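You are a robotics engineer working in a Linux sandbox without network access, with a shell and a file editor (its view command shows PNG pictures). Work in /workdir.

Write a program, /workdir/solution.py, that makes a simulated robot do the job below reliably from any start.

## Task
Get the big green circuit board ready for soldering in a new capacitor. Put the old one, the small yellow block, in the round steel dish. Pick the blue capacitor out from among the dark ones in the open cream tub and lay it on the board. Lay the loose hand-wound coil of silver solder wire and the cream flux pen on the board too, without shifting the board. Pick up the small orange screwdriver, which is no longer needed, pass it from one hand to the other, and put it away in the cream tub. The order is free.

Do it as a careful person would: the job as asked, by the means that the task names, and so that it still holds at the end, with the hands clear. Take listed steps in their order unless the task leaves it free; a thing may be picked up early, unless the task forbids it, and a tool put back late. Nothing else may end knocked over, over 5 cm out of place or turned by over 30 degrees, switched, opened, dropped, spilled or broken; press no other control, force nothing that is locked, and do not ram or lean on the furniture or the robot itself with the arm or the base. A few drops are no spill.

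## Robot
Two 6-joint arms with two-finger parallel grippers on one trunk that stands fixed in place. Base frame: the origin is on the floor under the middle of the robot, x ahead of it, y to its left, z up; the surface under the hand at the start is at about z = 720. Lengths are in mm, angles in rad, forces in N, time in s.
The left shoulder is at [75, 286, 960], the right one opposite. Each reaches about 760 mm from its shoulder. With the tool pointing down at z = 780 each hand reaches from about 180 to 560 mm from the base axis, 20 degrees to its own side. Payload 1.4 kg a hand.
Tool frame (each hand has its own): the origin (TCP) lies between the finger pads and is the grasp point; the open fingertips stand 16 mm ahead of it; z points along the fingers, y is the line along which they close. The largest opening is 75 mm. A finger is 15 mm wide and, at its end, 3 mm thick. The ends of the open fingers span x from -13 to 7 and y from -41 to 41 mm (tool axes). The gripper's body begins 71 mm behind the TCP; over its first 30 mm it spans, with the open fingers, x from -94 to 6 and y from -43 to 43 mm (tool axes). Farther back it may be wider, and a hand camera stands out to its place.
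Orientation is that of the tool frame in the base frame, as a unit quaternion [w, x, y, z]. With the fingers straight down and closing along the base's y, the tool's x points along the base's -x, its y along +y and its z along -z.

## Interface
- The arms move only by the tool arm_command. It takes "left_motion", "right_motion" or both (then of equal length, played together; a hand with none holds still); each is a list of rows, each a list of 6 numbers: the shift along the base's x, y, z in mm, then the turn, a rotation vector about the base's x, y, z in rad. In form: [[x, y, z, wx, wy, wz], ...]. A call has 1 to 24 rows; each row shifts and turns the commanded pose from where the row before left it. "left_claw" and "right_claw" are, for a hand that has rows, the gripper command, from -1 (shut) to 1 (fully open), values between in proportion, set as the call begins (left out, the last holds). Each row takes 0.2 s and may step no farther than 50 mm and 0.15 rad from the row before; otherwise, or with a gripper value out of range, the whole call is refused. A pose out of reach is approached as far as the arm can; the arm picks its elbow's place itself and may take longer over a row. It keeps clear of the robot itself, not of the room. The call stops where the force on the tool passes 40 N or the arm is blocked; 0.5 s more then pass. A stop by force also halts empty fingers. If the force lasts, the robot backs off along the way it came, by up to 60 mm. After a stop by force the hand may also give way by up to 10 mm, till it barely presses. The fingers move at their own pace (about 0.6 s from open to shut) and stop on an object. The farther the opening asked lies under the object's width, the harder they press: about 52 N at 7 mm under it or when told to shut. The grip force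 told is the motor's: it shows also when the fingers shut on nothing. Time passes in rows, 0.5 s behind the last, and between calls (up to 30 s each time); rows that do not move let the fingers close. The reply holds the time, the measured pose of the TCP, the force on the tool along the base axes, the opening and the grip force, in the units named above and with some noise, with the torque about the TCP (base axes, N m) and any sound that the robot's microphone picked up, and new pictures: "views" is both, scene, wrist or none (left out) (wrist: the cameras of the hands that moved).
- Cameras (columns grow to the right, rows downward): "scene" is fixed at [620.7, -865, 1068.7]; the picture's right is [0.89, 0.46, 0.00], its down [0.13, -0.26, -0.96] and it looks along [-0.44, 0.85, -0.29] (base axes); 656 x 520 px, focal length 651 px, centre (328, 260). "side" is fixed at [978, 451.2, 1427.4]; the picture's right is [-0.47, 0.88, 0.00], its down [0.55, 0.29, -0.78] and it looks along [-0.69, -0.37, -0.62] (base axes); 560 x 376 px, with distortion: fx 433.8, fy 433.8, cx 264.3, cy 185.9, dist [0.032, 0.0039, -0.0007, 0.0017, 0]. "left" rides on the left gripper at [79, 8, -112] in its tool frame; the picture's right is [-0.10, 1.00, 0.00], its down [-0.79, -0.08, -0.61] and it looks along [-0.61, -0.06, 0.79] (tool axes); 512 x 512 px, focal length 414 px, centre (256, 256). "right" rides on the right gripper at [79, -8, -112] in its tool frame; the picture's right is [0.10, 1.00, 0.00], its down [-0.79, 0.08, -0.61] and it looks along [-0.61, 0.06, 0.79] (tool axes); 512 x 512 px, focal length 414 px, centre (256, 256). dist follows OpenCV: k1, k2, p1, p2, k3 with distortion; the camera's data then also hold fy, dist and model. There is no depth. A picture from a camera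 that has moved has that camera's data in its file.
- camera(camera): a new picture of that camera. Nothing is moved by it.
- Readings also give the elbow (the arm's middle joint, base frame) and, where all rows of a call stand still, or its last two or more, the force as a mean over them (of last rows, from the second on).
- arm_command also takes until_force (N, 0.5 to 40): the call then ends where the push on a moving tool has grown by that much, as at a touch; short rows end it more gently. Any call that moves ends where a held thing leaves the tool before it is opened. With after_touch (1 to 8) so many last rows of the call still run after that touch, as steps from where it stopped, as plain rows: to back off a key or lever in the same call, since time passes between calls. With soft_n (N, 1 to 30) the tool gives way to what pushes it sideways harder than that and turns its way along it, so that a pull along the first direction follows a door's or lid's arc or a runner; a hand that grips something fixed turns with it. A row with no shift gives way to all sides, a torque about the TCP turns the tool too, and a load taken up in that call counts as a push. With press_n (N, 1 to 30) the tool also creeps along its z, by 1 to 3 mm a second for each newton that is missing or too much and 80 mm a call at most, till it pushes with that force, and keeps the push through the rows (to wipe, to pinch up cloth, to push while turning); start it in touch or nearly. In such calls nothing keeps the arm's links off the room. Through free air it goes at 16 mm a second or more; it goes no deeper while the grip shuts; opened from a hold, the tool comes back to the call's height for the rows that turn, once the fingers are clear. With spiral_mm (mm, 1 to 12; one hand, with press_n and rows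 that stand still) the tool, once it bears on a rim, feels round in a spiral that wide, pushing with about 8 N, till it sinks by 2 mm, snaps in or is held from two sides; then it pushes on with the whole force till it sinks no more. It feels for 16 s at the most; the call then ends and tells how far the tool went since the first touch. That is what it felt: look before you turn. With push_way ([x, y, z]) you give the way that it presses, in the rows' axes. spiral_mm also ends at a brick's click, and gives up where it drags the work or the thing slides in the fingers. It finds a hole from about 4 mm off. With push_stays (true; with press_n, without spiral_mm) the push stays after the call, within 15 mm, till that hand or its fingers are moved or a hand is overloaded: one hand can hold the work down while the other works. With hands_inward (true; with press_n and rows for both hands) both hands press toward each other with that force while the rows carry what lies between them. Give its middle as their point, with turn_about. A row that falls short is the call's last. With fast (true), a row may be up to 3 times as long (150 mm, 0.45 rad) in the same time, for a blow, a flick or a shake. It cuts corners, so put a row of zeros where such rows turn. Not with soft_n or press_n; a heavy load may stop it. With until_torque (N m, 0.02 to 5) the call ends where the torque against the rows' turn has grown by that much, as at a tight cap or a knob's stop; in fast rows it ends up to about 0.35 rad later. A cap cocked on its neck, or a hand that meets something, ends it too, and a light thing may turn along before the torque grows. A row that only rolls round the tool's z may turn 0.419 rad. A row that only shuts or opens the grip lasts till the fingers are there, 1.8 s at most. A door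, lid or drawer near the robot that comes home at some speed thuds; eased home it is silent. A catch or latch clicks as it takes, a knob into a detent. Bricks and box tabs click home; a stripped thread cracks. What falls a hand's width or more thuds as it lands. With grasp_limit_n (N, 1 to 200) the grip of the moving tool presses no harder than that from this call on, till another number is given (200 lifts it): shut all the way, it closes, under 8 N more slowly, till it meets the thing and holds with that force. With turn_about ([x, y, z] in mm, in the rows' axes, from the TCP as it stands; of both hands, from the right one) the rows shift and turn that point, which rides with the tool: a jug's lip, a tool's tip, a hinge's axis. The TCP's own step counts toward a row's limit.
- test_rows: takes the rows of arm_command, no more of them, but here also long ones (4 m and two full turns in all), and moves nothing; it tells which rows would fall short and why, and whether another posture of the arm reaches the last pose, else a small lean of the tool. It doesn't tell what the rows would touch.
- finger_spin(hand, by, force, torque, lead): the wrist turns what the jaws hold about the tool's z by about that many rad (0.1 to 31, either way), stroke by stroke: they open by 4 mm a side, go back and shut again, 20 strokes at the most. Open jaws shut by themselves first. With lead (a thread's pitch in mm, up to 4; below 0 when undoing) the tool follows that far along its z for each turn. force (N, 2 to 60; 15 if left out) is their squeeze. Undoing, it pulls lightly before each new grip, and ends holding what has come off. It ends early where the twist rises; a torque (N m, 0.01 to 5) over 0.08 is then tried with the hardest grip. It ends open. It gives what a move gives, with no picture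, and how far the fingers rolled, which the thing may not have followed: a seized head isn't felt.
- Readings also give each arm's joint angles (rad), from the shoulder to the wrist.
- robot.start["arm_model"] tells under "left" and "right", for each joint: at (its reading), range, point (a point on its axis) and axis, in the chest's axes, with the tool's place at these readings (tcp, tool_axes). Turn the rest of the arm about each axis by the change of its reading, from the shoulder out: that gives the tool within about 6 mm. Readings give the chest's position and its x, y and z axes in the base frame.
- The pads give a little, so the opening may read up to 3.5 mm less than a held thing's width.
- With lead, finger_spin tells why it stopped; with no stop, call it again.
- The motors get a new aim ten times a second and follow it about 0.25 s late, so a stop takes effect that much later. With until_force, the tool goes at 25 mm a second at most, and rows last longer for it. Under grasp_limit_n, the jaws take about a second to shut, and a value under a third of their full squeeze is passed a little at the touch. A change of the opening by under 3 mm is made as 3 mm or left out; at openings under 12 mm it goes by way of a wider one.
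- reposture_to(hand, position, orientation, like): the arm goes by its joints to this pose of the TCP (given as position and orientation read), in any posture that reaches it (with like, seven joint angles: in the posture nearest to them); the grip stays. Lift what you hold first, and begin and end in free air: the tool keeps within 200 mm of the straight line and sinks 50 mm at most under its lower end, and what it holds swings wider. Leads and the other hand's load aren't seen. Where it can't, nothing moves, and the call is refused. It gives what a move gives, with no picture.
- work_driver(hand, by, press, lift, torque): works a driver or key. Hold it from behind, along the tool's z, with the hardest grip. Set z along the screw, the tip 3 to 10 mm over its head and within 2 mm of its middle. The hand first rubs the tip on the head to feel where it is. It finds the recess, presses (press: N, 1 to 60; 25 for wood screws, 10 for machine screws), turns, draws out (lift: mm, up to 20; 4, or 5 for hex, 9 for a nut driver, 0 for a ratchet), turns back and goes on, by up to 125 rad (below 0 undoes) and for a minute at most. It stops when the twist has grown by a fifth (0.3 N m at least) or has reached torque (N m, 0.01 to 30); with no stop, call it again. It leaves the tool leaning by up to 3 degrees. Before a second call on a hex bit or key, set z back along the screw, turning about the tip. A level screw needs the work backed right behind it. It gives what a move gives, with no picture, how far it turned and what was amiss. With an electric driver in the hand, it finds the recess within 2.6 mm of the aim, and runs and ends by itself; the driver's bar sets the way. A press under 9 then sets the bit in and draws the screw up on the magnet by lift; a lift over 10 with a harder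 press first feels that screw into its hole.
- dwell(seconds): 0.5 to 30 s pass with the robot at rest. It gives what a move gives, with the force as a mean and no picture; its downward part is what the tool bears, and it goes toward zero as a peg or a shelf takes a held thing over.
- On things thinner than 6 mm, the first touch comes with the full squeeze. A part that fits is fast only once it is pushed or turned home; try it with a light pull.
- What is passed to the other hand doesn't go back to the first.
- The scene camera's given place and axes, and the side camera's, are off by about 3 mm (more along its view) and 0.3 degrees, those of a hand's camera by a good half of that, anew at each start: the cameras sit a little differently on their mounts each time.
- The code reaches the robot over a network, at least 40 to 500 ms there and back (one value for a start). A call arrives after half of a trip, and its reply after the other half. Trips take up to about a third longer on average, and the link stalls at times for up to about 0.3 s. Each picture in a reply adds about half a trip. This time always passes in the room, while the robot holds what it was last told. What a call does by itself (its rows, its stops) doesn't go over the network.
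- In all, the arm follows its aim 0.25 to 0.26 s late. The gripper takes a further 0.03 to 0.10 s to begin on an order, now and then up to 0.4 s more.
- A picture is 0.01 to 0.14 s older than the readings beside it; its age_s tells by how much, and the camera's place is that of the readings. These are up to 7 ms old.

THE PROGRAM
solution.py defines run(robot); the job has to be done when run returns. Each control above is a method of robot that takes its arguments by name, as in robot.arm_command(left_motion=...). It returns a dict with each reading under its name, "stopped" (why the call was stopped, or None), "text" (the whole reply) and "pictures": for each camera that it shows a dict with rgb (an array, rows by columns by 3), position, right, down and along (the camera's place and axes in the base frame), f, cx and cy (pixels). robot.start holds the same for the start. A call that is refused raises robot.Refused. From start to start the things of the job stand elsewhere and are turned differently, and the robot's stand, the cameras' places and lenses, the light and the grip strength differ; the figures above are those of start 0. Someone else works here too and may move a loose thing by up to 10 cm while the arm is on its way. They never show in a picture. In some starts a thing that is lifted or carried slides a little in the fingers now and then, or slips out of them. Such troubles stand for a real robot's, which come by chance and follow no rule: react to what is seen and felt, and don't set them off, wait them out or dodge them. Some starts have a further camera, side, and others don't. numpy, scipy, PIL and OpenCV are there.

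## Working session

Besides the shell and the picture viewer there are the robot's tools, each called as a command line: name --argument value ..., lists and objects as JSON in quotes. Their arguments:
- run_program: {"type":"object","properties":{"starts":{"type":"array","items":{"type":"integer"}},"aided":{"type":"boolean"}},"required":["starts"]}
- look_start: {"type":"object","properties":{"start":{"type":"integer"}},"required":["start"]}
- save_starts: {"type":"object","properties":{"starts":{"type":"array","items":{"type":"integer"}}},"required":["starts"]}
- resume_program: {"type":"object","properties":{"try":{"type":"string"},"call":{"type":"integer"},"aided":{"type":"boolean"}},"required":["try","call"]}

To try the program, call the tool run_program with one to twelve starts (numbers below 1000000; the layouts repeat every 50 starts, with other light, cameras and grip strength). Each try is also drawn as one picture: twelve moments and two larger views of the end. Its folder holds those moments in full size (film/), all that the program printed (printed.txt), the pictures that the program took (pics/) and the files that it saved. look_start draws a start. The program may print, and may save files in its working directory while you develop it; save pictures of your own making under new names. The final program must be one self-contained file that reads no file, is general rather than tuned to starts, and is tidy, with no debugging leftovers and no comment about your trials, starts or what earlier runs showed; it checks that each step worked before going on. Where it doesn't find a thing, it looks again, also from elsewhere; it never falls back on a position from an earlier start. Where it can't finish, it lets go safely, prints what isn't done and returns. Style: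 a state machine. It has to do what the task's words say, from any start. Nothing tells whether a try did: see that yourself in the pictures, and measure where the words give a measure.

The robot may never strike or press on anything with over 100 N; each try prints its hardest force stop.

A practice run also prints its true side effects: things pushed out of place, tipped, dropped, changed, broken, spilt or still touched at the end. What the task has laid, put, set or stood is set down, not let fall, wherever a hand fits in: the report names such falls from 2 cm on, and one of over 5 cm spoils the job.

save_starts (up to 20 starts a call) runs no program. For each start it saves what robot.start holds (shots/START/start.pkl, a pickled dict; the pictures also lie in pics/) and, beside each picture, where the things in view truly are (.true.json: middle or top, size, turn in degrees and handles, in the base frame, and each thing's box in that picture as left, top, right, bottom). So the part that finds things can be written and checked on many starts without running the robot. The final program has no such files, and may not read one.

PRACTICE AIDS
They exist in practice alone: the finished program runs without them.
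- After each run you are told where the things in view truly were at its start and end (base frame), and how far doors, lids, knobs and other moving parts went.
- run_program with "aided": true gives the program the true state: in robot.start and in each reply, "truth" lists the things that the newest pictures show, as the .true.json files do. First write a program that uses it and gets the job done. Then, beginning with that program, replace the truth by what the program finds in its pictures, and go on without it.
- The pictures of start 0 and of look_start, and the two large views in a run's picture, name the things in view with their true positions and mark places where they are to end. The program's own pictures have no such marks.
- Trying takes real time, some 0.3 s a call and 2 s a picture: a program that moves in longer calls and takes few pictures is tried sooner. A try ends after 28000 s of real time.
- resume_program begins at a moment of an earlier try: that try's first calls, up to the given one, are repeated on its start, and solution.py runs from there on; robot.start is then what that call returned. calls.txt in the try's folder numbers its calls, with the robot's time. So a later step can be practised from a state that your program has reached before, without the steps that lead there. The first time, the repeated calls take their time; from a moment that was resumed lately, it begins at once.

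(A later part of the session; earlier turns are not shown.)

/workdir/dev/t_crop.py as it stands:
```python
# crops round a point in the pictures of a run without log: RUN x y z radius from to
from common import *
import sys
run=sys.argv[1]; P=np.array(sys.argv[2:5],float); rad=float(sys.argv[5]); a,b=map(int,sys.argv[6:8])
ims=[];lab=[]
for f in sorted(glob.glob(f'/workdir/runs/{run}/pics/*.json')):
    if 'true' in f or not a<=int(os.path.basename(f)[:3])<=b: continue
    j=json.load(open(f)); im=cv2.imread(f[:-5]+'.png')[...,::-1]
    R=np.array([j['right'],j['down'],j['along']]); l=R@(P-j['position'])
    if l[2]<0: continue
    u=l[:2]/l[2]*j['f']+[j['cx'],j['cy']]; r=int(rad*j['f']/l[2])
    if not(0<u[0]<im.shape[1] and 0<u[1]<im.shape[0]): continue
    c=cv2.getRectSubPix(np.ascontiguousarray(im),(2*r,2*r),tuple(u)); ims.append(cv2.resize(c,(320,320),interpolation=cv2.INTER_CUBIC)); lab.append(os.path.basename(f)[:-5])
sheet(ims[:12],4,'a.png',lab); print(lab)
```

run_program --starts '[5040,5048,5001,5005,5011,5017,5022,5028,5033,5090]'

```text
start 5040: the program ran to its end; ended at 502 s after 258 calls; force stops 0; side effects: none; picture: runs/042_start5040/film.png
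truly, at the start (base frame, mm): yellow film capacitor middle [459.0, -295.0, 727.0], turned -22.0 degrees; steel dish middle [602.0, -174.0, 765.0], turned 127.0 degrees; blue film capacitor middle [429.0, 80.0, 752.0], turned 156.0 degrees; green circuit board middle [388.0, 441.0, 731.0], turned -168.0 degrees; hand coil of solder middle [584.0, 420.0, 728.0], turned 103.0 degrees; flux pen middle [315.0, -251.0, 728.0], turned -46.0 degrees; orange screwdriver middle [465.0, -403.0, 726.0], turned 158.0 degrees; open parts tub middle [388.0, 96.0, 755.0], turned 115.0 degrees; black one microfarad capacitor middle [338.0, 87.0, 752.0], turned -162.0 degrees; brown four microfarad capacitor middle [358.0, 42.0, 755.0], turned -172.0 degrees; black two microfarad capacitor middle [333.0, 89.0, 733.0], turned -159.0 degrees; black one-point-five microfarad capacitor middle [389.0, 139.0, 730.0], turned -154.0 degrees; brown five microfarad capacitor middle [357.0, 51.0, 734.0], turned -164.0 degrees; black point-three microfarad capacitor middle [401.0, 68.0, 732.0], turned 118.0 degrees; black eight microfarad capacitor middle [436.0, 91.0, 733.0], turned 116.0 degrees; black wire offcut middle [572.0, -164.0, 726.0]
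truly, at the end (base frame, mm): steel dish middle [602.0, -173.0, 765.0], turned 128.0 degrees; blue film capacitor middle [388.0, 459.0, 755.0], turned -109.0 degrees; green circuit board middle [388.0, 441.0, 731.0], turned -168.0 degrees; hand coil of solder middle [376.0, 559.0, 742.0], turned 77.0 degrees; flux pen middle [402.0, 369.0, 760.0], turned 72.0 degrees; orange screwdriver middle [376.0, 112.0, 740.0], turned -170.0 degrees; open parts tub middle [388.0, 96.0, 755.0], turned 115.0 degrees; forty-seven ohm resistor middle [600.0, 593.0, 725.0], turned -82.0 degrees; black one-point-five microfarad capacitor middle [389.0, 139.0, 730.0], turned -154.0 degrees; copper wire coil middle [696.0, 436.0, 775.0], turned -72.0 degrees; green nine-volt battery middle [670.0, 598.0, 728.0], turned -100.0 degrees
truly, parts that move: long-nose pliers handle turns from 0 (shut) to 32 (open) degrees: -0 at the start, -0 to -0 on the way, -0 at the end; crocodile clip jaw turns from 0 (shut) to 24 (open) degrees: -0 at the start, -0 to -0 on the way, -0 at the end; wire strippers handle turns from 0 (shut) to 32 (open) degrees: -0 at the start, -0 to -0 on the way, -0 at the end; solder pump button slides from 0 (shut) to 3 (open) mm: -0 at the start, -0 to -0 on the way, -0 at the end
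screwdriver: it has shifted

start 5048: the program ran to its end; ended at 357 s after 192 calls; force stops 0; side effects: none; picture: runs/042_start5048/film.png
truly, at the start (base frame, mm): yellow film capacitor middle [472.0, -324.0, 727.0], turned -109.0 degrees; steel dish middle [565.0, -171.0, 744.0], turned -63.0 degrees; blue film capacitor middle [306.0, -42.0, 752.0], turned -26.0 degrees; green circuit board middle [372.0, 251.0, 731.0], turned 0.0 degrees; hand coil of solder middle [534.0, 344.0, 728.0], turned 71.0 degrees; flux pen middle [278.0, -245.0, 728.0], turned 146.0 degrees; orange screwdriver middle [396.0, -426.0, 726.0], turned 10.0 degrees; open parts tub middle [346.0, -59.0, 755.0], turned -67.0 degrees; brown four microfarad capacitor middle [378.0, -6.0, 755.0], turned 6.0 degrees; brown five microfarad capacitor middle [379.0, -15.0, 734.0], turned 14.0 degrees; black point-three microfarad capacitor middle [335.0, -30.0, 732.0], turned -64.0 degrees; black one microfarad capacitor middle [397.0, -52.0, 752.0], turned 16.0 degrees; black eight microfarad capacitor middle [299.0, -52.0, 733.0], turned -66.0 degrees; black two microfarad capacitor middle [401.0, -54.0, 733.0], turned 19.0 degrees; black one-point-five microfarad capacitor middle [343.0, -102.0, 730.0], turned 24.0 degrees; red test probe middle [530.0, 24.0, 731.0], turned -74.0 degrees
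truly, at the end (base frame, mm): yellow film capacitor middle [569.0, -172.0, 735.0], turned -47.0 degrees; steel dish middle [565.0, -171.0, 744.0], turned -63.0 degrees; blue film capacitor middle [373.0, 262.0, 757.0], turned -92.0 degrees; green circuit board middle [372.0, 251.0, 731.0], turned 0.0 degrees; hand coil of solder middle [396.0, 349.0, 759.0], turned 16.0 degrees; flux pen middle [359.0, 172.0, 748.0], turned 118.0 degrees; orange screwdriver middle [370.0, -120.0, 729.0], turned 21.0 degrees; open parts tub middle [347.0, -61.0, 755.0], turned -67.0 degrees; forty-seven ohm resistor middle [550.0, 543.0, 725.0], turned -82.0 degrees; rusty flat file middle [615.0, -394.0, 726.0], turned 164.0 degrees; green nine-volt battery middle [620.0, 548.0, 728.0], turned -100.0 degrees; board brush middle [609.0, 615.0, 728.0], turned 2.0 degrees; copper wire coil middle [646.0, 386.0, 775.0], turned -72.0 degrees; red screwdriver middle [713.0, -368.0, 736.0], turned -6.0 degrees; black wire offcut middle [523.0, -214.0, 726.0]; grey cable hank middle [648.0, 364.0, 749.0], turned -73.0 degrees
truly, parts that move: long-nose pliers handle turns from 0 (shut) to 32 (open) degrees: -0 at the start, -0 to -0 on the way, -0 at the end; wire strippers handle turns from 0 (shut) to 32 (open) degrees: -0 at the start, -0 to -0 on the way, -0 at the end; crocodile clip jaw turns from 0 (shut) to 24 (open) degrees: -0 at the start, -0 to -0 on the way, -0 at the end; solder pump button slides from 0 (shut) to 3 (open) mm: -0 at the start, -0 to -0 on the way, -0 at the end

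start 5001: the program ran to its end; ended at 355 s after 192 calls; force stops 0; side effects: none; picture: runs/042_start5001/film.png
truly, at the start (base frame, mm): yellow film capacitor middle [443.0, -256.0, 727.0], turned 160.0 degrees; steel dish middle [545.0, -259.0, 744.0], turned -91.0 degrees; blue film capacitor middle [274.0, -62.0, 752.0], turned -58.0 degrees; green circuit board middle [344.0, 243.0, 731.0], turned 9.0 degrees; hand coil of solder middle [551.0, 355.0, 728.0], turned 84.0 degrees; flux pen middle [418.0, -329.0, 728.0], turned 32.0 degrees; orange screwdriver middle [345.0, -400.0, 726.0], turned 6.0 degrees; open parts tub middle [299.0, -97.0, 755.0], turned -98.0 degrees; black one microfarad capacitor middle [346.0, -118.0, 752.0], turned -16.0 degrees; brown four microfarad capacitor middle [353.0, -68.0, 755.0], turned -26.0 degrees; black eight microfarad capacitor middle [262.0, -66.0, 733.0], turned -98.0 degrees; black one-point-five microfarad capacitor middle [274.0, -132.0, 730.0], turned -8.0 degrees; black point-three microfarad capacitor middle [304.0, -67.0, 732.0], turned -96.0 degrees; black two microfarad capacitor middle [349.0, -122.0, 733.0], turned -13.0 degrees; brown five microfarad capacitor middle [350.0, -77.0, 734.0], turned -18.0 degrees; black wire offcut middle [523.0, -264.0, 726.0]
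truly, at the end (base frame, mm): yellow film capacitor middle [542.0, -256.0, 735.0], turned -128.0 degrees; steel dish middle [545.0, -259.0, 744.0], turned -91.0 degrees; blue film capacitor middle [338.0, 217.0, 754.0], turned -123.0 degrees; green circuit board middle [344.0, 243.0, 731.0], turned 9.0 degrees; hand coil of solder middle [350.0, 343.0, 759.0], turned 21.0 degrees; flux pen middle [384.0, 155.0, 749.0], turned 88.0 degrees; orange screwdriver middle [315.0, -118.0, 739.0], turned -54.0 degrees; open parts tub middle [299.0, -97.0, 755.0], turned -98.0 degrees; forty-seven ohm resistor middle [550.0, 493.0, 725.0], turned -82.0 degrees; rusty flat file middle [615.0, -444.0, 726.0], turned 164.0 degrees; board brush middle [609.0, 565.0, 728.0], turned 2.0 degrees; black wire offcut middle [523.0, -264.0, 726.0]; red screwdriver middle [713.0, -418.0, 736.0], turned -6.0 degrees; black one-point-five microfarad capacitor middle [274.0, -133.0, 730.0], turned -8.0 degrees; copper wire coil middle [646.0, 336.0, 775.0], turned -72.0 degrees; black one microfarad capacitor middle [346.0, -118.0, 752.0], turned -16.0 degrees
truly, parts that move: long-nose pliers handle turns from 0 (shut) to 32 (open) degrees: -0 at the start, -0 to -0 on the way, -0 at the end; wire strippers handle turns from 0 (shut) to 32 (open) degrees: -0 at the start, -0 to -0 on the way, -0 at the end; solder pump button slides from 0 (shut) to 3 (open) mm: -0 at the start, -0 to -0 on the way, -0 at the end

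start 5005: the program ran to its end; ended at 361 s after 195 calls; force stops 0; side effects: none; picture: runs/042_start5005/film.png
truly, at the start (base frame, mm): yellow film capacitor middle [429.0, -272.0, 727.0], turned 70.0 degrees; steel dish middle [528.0, -146.0, 747.0], turned 85.0 degrees; blue film capacitor middle [319.0, -85.0, 752.0], turned -143.0 degrees; green circuit board middle [286.0, 228.0, 731.0], turned 0.0 degrees; hand coil of solder middle [484.0, 394.0, 728.0], turned -122.0 degrees; flux pen middle [331.0, -263.0, 728.0], turned -37.0 degrees; orange screwdriver middle [339.0, -430.0, 726.0], turned 51.0 degrees; open parts tub middle [286.0, -113.0, 755.0], turned 176.0 degrees; brown four microfarad capacitor middle [319.0, -165.0, 755.0], turned -111.0 degrees; black one microfarad capacitor middle [269.0, -161.0, 752.0], turned -101.0 degrees; brown five microfarad capacitor middle [310.0, -162.0, 734.0], turned -103.0 degrees; black two microfarad capacitor middle [265.0, -164.0, 733.0], turned -98.0 degrees; black point-three microfarad capacitor middle [317.0, -116.0, 732.0], turned 179.0 degrees; black eight microfarad capacitor middle [314.0, -74.0, 733.0], turned 177.0 degrees; black one-point-five microfarad capacitor middle [249.0, -91.0, 730.0], turned -93.0 degrees; black wire offcut middle [473.0, -214.0, 726.0]
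truly, at the end (base frame, mm): yellow film capacitor middle [526.0, -147.0, 738.0], turned 63.0 degrees; steel dish middle [528.0, -146.0, 747.0], turned 86.0 degrees; blue film capacitor middle [281.0, 242.0, 757.0], turned -106.0 degrees; green circuit board middle [286.0, 228.0, 731.0], turned 0.0 degrees; hand coil of solder middle [260.0, 335.0, 758.0], turned 155.0 degrees; flux pen middle [294.0, 149.0, 749.0], turned 60.0 degrees; orange screwdriver middle [267.0, -104.0, 738.0], turned -105.0 degrees; open parts tub middle [286.0, -113.0, 755.0], turned 176.0 degrees; forty-seven ohm resistor middle [500.0, 543.0, 725.0], turned -82.0 degrees; green nine-volt battery middle [570.0, 548.0, 728.0], turned -100.0 degrees; rusty flat file middle [565.0, -394.0, 726.0], turned 164.0 degrees; copper wire coil middle [596.0, 386.0, 775.0], turned -72.0 degrees; red screwdriver middle [663.0, -368.0, 736.0], turned -6.0 degrees; brown four microfarad capacitor middle [319.0, -165.0, 755.0], turned -111.0 degrees; black one microfarad capacitor middle [269.0, -161.0, 752.0], turned -101.0 degrees; grey wire coil middle [602.0, 338.0, 775.0], turned -63.0 degrees
truly, parts that move: long-nose pliers handle turns from 0 (shut) to 32 (open) degrees: -0 at the start, -0 to -0 on the way, -0 at the end; solder pump button slides from 0 (shut) to 3 (open) mm: -0 at the start, -0 to -0 on the way, -0 at the end; wire strippers handle turns from 0 (shut) to 32 (open) degrees: -0 at the start, -0 to -0 on the way, -0 at the end; solder pump plunger slides from 0 (shut) to 32 (open) mm: -0 at the start, -0 to -0 on the way, -0 at the end

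start 5011: the program ran to its end; ended at 347 s after 193 calls; force stops 0; side effects: none; picture: runs/042_start5011/film.png
truly, at the start (base frame, mm): yellow film capacitor middle [470.0, -221.0, 727.0], turned -143.0 degrees; steel dish middle [614.0, -104.0, 747.0], turned -77.0 degrees; blue film capacitor middle [435.0, -58.0, 752.0], turned 126.0 degrees; green circuit board middle [399.0, 329.0, 731.0], turned 18.0 degrees; hand coil of solder middle [574.0, 377.0, 728.0], turned 90.0 degrees; flux pen middle [352.0, -287.0, 728.0], turned -152.0 degrees; orange screwdriver middle [489.0, -378.0, 726.0], turned -69.0 degrees; open parts tub middle [407.0, -24.0, 755.0], turned 85.0 degrees; brown four microfarad capacitor middle [355.0, -56.0, 755.0], turned 158.0 degrees; black one microfarad capacitor middle [359.0, -7.0, 752.0], turned 168.0 degrees; brown five microfarad capacitor middle [358.0, -48.0, 734.0], turned 166.0 degrees; black point-three microfarad capacitor middle [404.0, -55.0, 732.0], turned 88.0 degrees; black two microfarad capacitor middle [356.0, -3.0, 733.0], turned 171.0 degrees; black eight microfarad capacitor middle [446.0, -52.0, 733.0], turned 86.0 degrees; black one-point-five microfarad capacitor middle [429.0, 13.0, 730.0], turned 176.0 degrees; black wire offcut middle [573.0, -164.0, 726.0]
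truly, at the end (base frame, mm): yellow film capacitor middle [614.0, -108.0, 737.0], turned -147.0 degrees; steel dish middle [614.0, -104.0, 747.0], turned -77.0 degrees; blue film capacitor middle [392.0, 339.0, 757.0], turned 102.0 degrees; green circuit board middle [399.0, 329.0, 731.0], turned 18.0 degrees; hand coil of solder middle [391.0, 426.0, 759.0], turned 22.0 degrees; flux pen middle [414.0, 231.0, 747.0], turned -83.0 degrees; orange screwdriver middle [412.0, 30.0, 729.0], turned 180.0 degrees; open parts tub middle [407.0, -24.0, 755.0], turned 85.0 degrees; forty-seven ohm resistor middle [600.0, 593.0, 725.0], turned -82.0 degrees; copper wire coil middle [696.0, 436.0, 775.0], turned -72.0 degrees; green nine-volt battery middle [670.0, 598.0, 728.0], turned -100.0 degrees; rusty flat file middle [665.0, -344.0, 726.0], turned 164.0 degrees
truly, parts that move: solder pump button slides from 0 (shut) to 3 (open) mm: -0 at the start, -0 to -0 on the way, -0 at the end; long-nose pliers handle turns from 0 (shut) to 32 (open) degrees: -0 at the start, -0 to -0 on the way, -0 at the end

start 5017: the program ran to its end; ended at 347 s after 193 calls; force stops 0; side effects: none; picture: runs/042_start5017/film.png
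truly, at the start (base frame, mm): yellow film capacitor middle [402.0, -254.0, 727.0], turned -88.0 degrees; steel dish middle [573.0, -232.0, 744.0], turned 4.0 degrees; blue film capacitor middle [363.0, -137.0, 752.0], turned 136.0 degrees; green circuit board middle [316.0, 248.0, 731.0], turned -4.0 degrees; hand coil of solder middle [543.0, 276.0, 728.0], turned -87.0 degrees; flux pen middle [275.0, -312.0, 728.0], turned -103.0 degrees; orange screwdriver middle [428.0, -382.0, 726.0], turned 83.0 degrees; open parts tub middle [330.0, -109.0, 755.0], turned 95.0 degrees; brown four microfarad capacitor middle [284.0, -150.0, 755.0], turned 168.0 degrees; brown five microfarad capacitor middle [285.0, -141.0, 734.0], turned 176.0 degrees; black point-three microfarad capacitor middle [332.0, -140.0, 732.0], turned 98.0 degrees; black one microfarad capacitor middle [280.0, -100.0, 752.0], turned 178.0 degrees; black eight microfarad capacitor middle [373.0, -130.0, 733.0], turned 96.0 degrees; black two microfarad capacitor middle [276.0, -97.0, 733.0], turned -179.0 degrees; black one-point-five microfarad capacitor middle [346.0, -69.0, 730.0], turned -174.0 degrees; black wire offcut middle [523.0, -264.0, 726.0]
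truly, at the end (base frame, mm): yellow film capacitor middle [571.0, -233.0, 735.0], turned -166.0 degrees; steel dish middle [573.0, -232.0, 744.0], turned 4.0 degrees; blue film capacitor middle [311.0, 262.0, 757.0], turned 98.0 degrees; green circuit board middle [316.0, 248.0, 731.0], turned -4.0 degrees; hand coil of solder middle [345.0, 332.0, 758.0], turned -5.0 degrees; flux pen middle [297.0, 151.0, 747.0], turned -126.0 degrees; orange screwdriver middle [318.0, -89.0, 740.0], turned 175.0 degrees; open parts tub middle [330.0, -109.0, 755.0], turned 95.0 degrees; forty-seven ohm resistor middle [550.0, 493.0, 725.0], turned -82.0 degrees; board brush middle [609.0, 565.0, 728.0], turned 2.0 degrees; rusty flat file middle [615.0, -444.0, 726.0], turned 164.0 degrees; brown four microfarad capacitor middle [284.0, -150.0, 755.0], turned 168.0 degrees; black wire offcut middle [523.0, -264.0, 726.0]; red screwdriver middle [713.0, -418.0, 736.0], turned -6.0 degrees; brown five microfarad capacitor middle [285.0, -141.0, 734.0], turned 176.0 degrees; black point-three microfarad capacitor middle [332.0, -140.0, 732.0], turned 98.0 degrees
truly, parts that move: long-nose pliers handle turns from 0 (shut) to 32 (open) degrees: -0 at the start, -0 to -0 on the way, -0 at the end; solder pump button slides from 0 (shut) to 3 (open) mm: -0 at the start, -0 to -0 on the way, -0 at the end; solder pump plunger slides from 0 (shut) to 32 (open) mm: -0 at the start, -0 to -0 on the way, -0 at the end

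start 5022: the program ran to its end; ended at 382 s after 194 calls; force stops 0; side effects: none; picture: runs/042_start5022/film.png
truly, at the start (base frame, mm): yellow film capacitor middle [420.0, -169.0, 727.0], turned -15.0 degrees; steel dish middle [614.0, -104.0, 747.0], turned -77.0 degrees; blue film capacitor middle [362.0, 5.0, 752.0], turned -48.0 degrees; green circuit board middle [374.0, 289.0, 731.0], turned 6.0 degrees; hand coil of solder middle [595.0, 438.0, 728.0], turned 114.0 degrees; flux pen middle [330.0, -304.0, 728.0], turned 126.0 degrees; orange screwdriver middle [450.0, -377.0, 726.0], turned 150.0 degrees; open parts tub middle [393.0, -25.0, 755.0], turned -88.0 degrees; black eight microfarad capacitor middle [351.0, -1.0, 733.0], turned -88.0 degrees; brown four microfarad capacitor middle [442.0, 13.0, 755.0], turned -16.0 degrees; black point-three microfarad capacitor middle [393.0, 6.0, 732.0], turned -86.0 degrees; brown five microfarad capacitor middle [439.0, 4.0, 734.0], turned -8.0 degrees; black one microfarad capacitor middle [443.0, -37.0, 752.0], turned -6.0 degrees; black one-point-five microfarad capacitor middle [375.0, -64.0, 730.0], turned 2.0 degrees; black two microfarad capacitor middle [446.0, -41.0, 733.0], turned -3.0 degrees; red test probe middle [580.0, 74.0, 731.0], turned -74.0 degrees
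truly, at the end (base frame, mm): yellow film capacitor middle [615.0, -106.0, 737.0], turned -87.0 degrees; steel dish middle [614.0, -104.0, 747.0], turned -77.0 degrees; blue film capacitor middle [370.0, 303.0, 757.0], turned -90.0 degrees; green circuit board middle [374.0, 289.0, 731.0], turned 6.0 degrees; hand coil of solder middle [344.0, 368.0, 756.0], turned -153.0 degrees; flux pen middle [366.0, 197.0, 747.0], turned -89.0 degrees; orange screwdriver middle [393.0, -83.0, 729.0], turned -178.0 degrees; open parts tub middle [394.0, -26.0, 755.0], turned -88.0 degrees; forty-seven ohm resistor middle [600.0, 593.0, 725.0], turned -82.0 degrees; copper wire coil middle [696.0, 436.0, 775.0], turned -72.0 degrees
truly, parts that move: long-nose pliers handle turns from 0 (shut) to 32 (open) degrees: -0 at the start, -0 to -0 on the way, -0 at the end; solder pump button slides from 0 (shut) to 3 (open) mm: -0 at the start, -0 to -0 on the way, -0 at the end; wire strippers handle turns from 0 (shut) to 32 (open) degrees: -0 at the start, -0 to -0 on the way, -0 at the end

start 5028: the program ran to its end; ended at 410 s after 216 calls; force stops 0; side effects: none; picture: runs/042_start5028/film.png
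truly, at the start (base frame, mm): yellow film capacitor middle [458.0, -225.0, 727.0], turned 23.0 degrees; steel dish middle [553.0, -142.0, 744.0], turned -88.0 degrees; blue film capacitor middle [340.0, 1.0, 752.0], turned -49.0 degrees; green circuit board middle [327.0, 286.0, 731.0], turned -11.0 degrees; hand coil of solder middle [539.0, 438.0, 728.0], turned 108.0 degrees; flux pen middle [322.0, -227.0, 728.0], turned 59.0 degrees; orange screwdriver middle [405.0, -415.0, 726.0], turned 1.0 degrees; open parts tub middle [370.0, -30.0, 755.0], turned -90.0 degrees; black one-point-five microfarad capacitor middle [351.0, -69.0, 730.0], turned 1.0 degrees; brown four microfarad capacitor middle [420.0, 6.0, 755.0], turned -17.0 degrees; black eight microfarad capacitor middle [329.0, -5.0, 733.0], turned -89.0 degrees; black one microfarad capacitor middle [419.0, -44.0, 752.0], turned -7.0 degrees; black point-three microfarad capacitor middle [371.0, 1.0, 732.0], turned -87.0 degrees; black two microfarad capacitor middle [423.0, -47.0, 733.0], turned -4.0 degrees; brown five microfarad capacitor middle [417.0, -3.0, 734.0], turned -9.0 degrees; red test probe middle [530.0, 74.0, 731.0], turned -74.0 degrees
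truly, at the end (base frame, mm): yellow film capacitor middle [553.0, -142.0, 735.0], turned 48.0 degrees; steel dish middle [553.0, -142.0, 744.0], turned -88.0 degrees; blue film capacitor middle [323.0, 297.0, 757.0], turned -79.0 degrees; green circuit board middle [327.0, 286.0, 731.0], turned -11.0 degrees; hand coil of solder middle [316.0, 377.0, 757.0], turned 168.0 degrees; flux pen middle [332.0, 191.0, 749.0], turned 40.0 degrees; orange screwdriver middle [382.0, -71.0, 743.0], turned -15.0 degrees; open parts tub middle [370.0, -30.0, 755.0], turned -90.0 degrees; forty-seven ohm resistor middle [550.0, 593.0, 725.0], turned -82.0 degrees; copper wire coil middle [646.0, 436.0, 775.0], turned -72.0 degrees; green nine-volt battery middle [620.0, 598.0, 728.0], turned -100.0 degrees; rusty flat file middle [615.0, -344.0, 726.0], turned 164.0 degrees; grey cable hank middle [648.0, 414.0, 749.0], turned -73.0 degrees; board brush middle [609.0, 665.0, 728.0], turned 2.0 degrees; red screwdriver middle [713.0, -318.0, 736.0], turned -6.0 degrees; grey wire offcut middle [666.0, -451.0, 725.0]
truly, parts that move: long-nose pliers handle turns from 0 (shut) to 32 (open) degrees: -0 at the start, -0 to -0 on the way, -0 at the end; wire strippers handle turns from 0 (shut) to 32 (open) degrees: -0 at the start, -0 to -0 on the way, -0 at the end; solder pump button slides from 0 (shut) to 3 (open) mm: -0 at the start, -0 to -0 on the way, -0 at the end

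start 5033: the program ran to its end; ended at 406 s after 195 calls; force stops 0; side effects: none; picture: runs/042_start5033/film.png
truly, at the start (base frame, mm): yellow film capacitor middle [353.0, -161.0, 727.0], turned -167.0 degrees; steel dish middle [564.0, -104.0, 747.0], turned -77.0 degrees; blue film capacitor middle [369.0, 26.0, 752.0], turned -117.0 degrees; green circuit board middle [300.0, 298.0, 731.0], turned 176.0 degrees; hand coil of solder middle [531.0, 427.0, 728.0], turned 62.0 degrees; flux pen middle [292.0, -255.0, 728.0], turned -146.0 degrees; orange screwdriver middle [310.0, -340.0, 726.0], turned 7.0 degrees; open parts tub middle [352.0, -14.0, 755.0], turned -157.0 degrees; black one microfarad capacitor middle [359.0, -65.0, 752.0], turned -75.0 degrees; brown four microfarad capacitor middle [405.0, -46.0, 755.0], turned -85.0 degrees; black two microfarad capacitor middle [356.0, -69.0, 733.0], turned -72.0 degrees; brown five microfarad capacitor middle [395.0, -47.0, 734.0], turned -77.0 degrees; black eight microfarad capacitor middle [360.0, 33.0, 733.0], turned -157.0 degrees; black one-point-five microfarad capacitor middle [309.0, -11.0, 730.0], turned -67.0 degrees; black point-three microfarad capacitor middle [381.0, -3.0, 732.0], turned -155.0 degrees; black wire offcut middle [523.0, -164.0, 726.0]
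truly, at the end (base frame, mm): yellow film capacitor middle [566.0, -100.0, 738.0], turned 136.0 degrees; steel dish middle [564.0, -104.0, 747.0], turned -77.0 degrees; blue film capacitor middle [302.0, 323.0, 754.0], turned 107.0 degrees; green circuit board middle [300.0, 298.0, 731.0], turned 176.0 degrees; hand coil of solder middle [287.0, 406.0, 744.0], turned 140.0 degrees; flux pen middle [280.0, 199.0, 763.0], turned -89.0 degrees; orange screwdriver middle [335.0, -23.0, 739.0], turned -82.0 degrees; open parts tub middle [352.0, -14.0, 755.0], turned -157.0 degrees; forty-seven ohm resistor middle [550.0, 593.0, 725.0], turned -82.0 degrees; copper wire coil middle [646.0, 436.0, 775.0], turned -72.0 degrees; green nine-volt battery middle [620.0, 598.0, 728.0], turned -100.0 degrees; grey wire coil middle [652.0, 388.0, 775.0], turned -63.0 degrees; grey cable hank middle [648.0, 414.0, 749.0], turned -73.0 degrees; rusty flat file middle [615.0, -344.0, 726.0], turned 164.0 degrees; board brush middle [609.0, 665.0, 728.0], turned 2.0 degrees; red screwdriver middle [713.0, -318.0, 736.0], turned -6.0 degrees
truly, parts that move: long-nose pliers handle turns from 0 (shut) to 32 (open) degrees: -0 at the start, -0 to -0 on the way, -0 at the end; solder pump plunger slides from 0 (shut) to 32 (open) mm: -0 at the start, -0 to -0 on the way, -0 at the end; solder pump button slides from 0 (shut) to 3 (open) mm: -0 at the start, -0 to -0 on the way, -0 at the end

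start 5090: the program ran to its end; ended at 536 s after 259 calls; force stops 0; side effects: none; picture: runs/042_start5090/film.png
truly, at the start (base frame, mm): yellow film capacitor middle [459.0, -295.0, 727.0], turned -22.0 degrees; steel dish middle [602.0, -174.0, 765.0], turned 127.0 degrees; blue film capacitor middle [429.0, 80.0, 752.0], turned 156.0 degrees; green circuit board middle [388.0, 441.0, 731.0], turned -168.0 degrees; hand coil of solder middle [584.0, 420.0, 728.0], turned 103.0 degrees; flux pen middle [315.0, -251.0, 728.0], turned -46.0 degrees; orange screwdriver middle [465.0, -403.0, 726.0], turned 158.0 degrees; open parts tub middle [388.0, 96.0, 755.0], turned 115.0 degrees; black one microfarad capacitor middle [338.0, 87.0, 752.0], turned -162.0 degrees; black two microfarad capacitor middle [333.0, 89.0, 733.0], turned -159.0 degrees; brown four microfarad capacitor middle [358.0, 42.0, 755.0], turned -172.0 degrees; black one-point-five microfarad capacitor middle [389.0, 139.0, 730.0], turned -154.0 degrees; brown five microfarad capacitor middle [357.0, 51.0, 734.0], turned -164.0 degrees; black point-three microfarad capacitor middle [401.0, 68.0, 732.0], turned 118.0 degrees; black eight microfarad capacitor middle [436.0, 91.0, 733.0], turned 116.0 degrees; red test probe middle [580.0, 74.0, 731.0], turned -74.0 degrees
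truly, at the end (base frame, mm): yellow film capacitor middle [596.0, -191.0, 735.0], turned -111.0 degrees; steel dish middle [602.0, -174.0, 765.0], turned 127.0 degrees; blue film capacitor middle [385.0, 462.0, 754.0], turned -108.0 degrees; green circuit board middle [388.0, 441.0, 731.0], turned -168.0 degrees; hand coil of solder middle [375.0, 559.0, 742.0], turned 71.0 degrees; flux pen middle [402.0, 371.0, 760.0], turned 73.0 degrees; orange screwdriver middle [376.0, 112.0, 740.0], turned -168.0 degrees; open parts tub middle [388.0, 96.0, 755.0], turned 115.0 degrees; forty-seven ohm resistor middle [600.0, 593.0, 725.0], turned -82.0 degrees; black one-point-five microfarad capacitor middle [389.0, 139.0, 730.0], turned -155.0 degrees; copper wire coil middle [696.0, 436.0, 775.0], turned -72.0 degrees; green nine-volt battery middle [670.0, 598.0, 728.0], turned -100.0 degrees
truly, parts that move: long-nose pliers handle turns from 0 (shut) to 32 (open) degrees: -0 at the start, -0 to -0 on the way, -0 at the end; crocodile clip jaw turns from 0 (shut) to 24 (open) degrees: -0 at the start, -0 to -0 on the way, -0 at the end; wire strippers handle turns from 0 (shut) to 32 (open) degrees: -0 at the start, -0 to -0 on the way, -0 at the end
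screwdriver: it is no longer where it was
```

```bash
cd /workdir; cat src/*.py | cmp - solution.py && echo same; wc -l solution.py; ls; ls tries 2>/dev/null | tail -12; cd dev; python3 t_crop.py 042_start5040 598 -185 740 90 85 300
```

```text
same
1893 solution.py
dev
pics
runs
shots
solution.py
src
start0
['088_right', '099_right', '100_scene', '101_side', '113_right', '134_left', '135_scene', '136_side', '147_left', '151_left', '163_scene', '164_side', '193_scene', '194_side', '221_right', '225_right', '255_scene', '256_side', '272_right', '285_left']
```

View /workdir/dev/a.png

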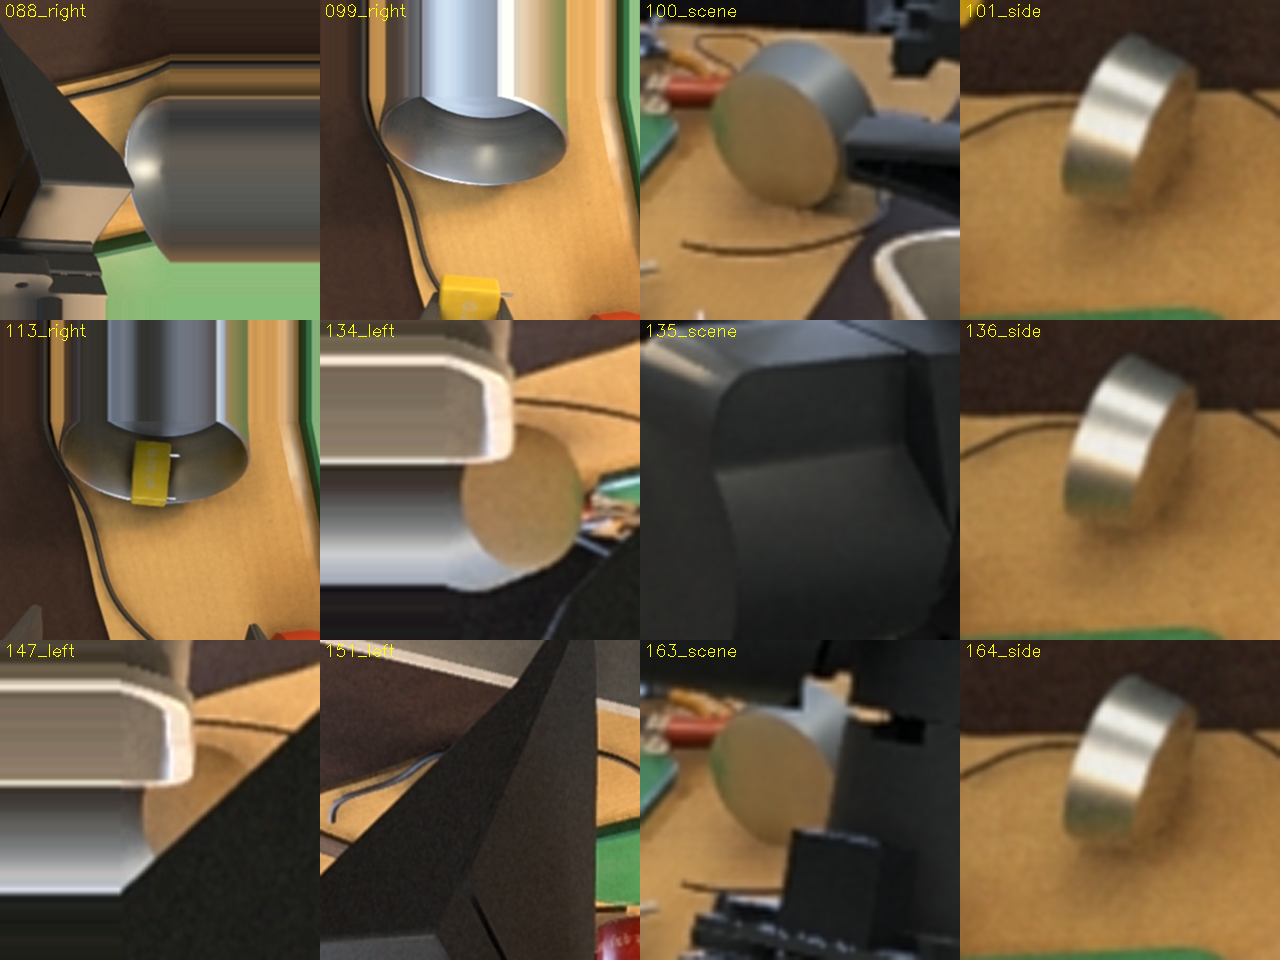

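```bash
cd /workdir/dev; python3 t_crop.py 042_start5040 598 -185 740 90 190 400; cat ../runs/042_start5040/printed.txt | tail -20
```

```text
['193_scene', '194_side', '221_right', '225_right', '255_scene', '256_side', '272_right', '285_left']
screwdriver: it has shifted
```

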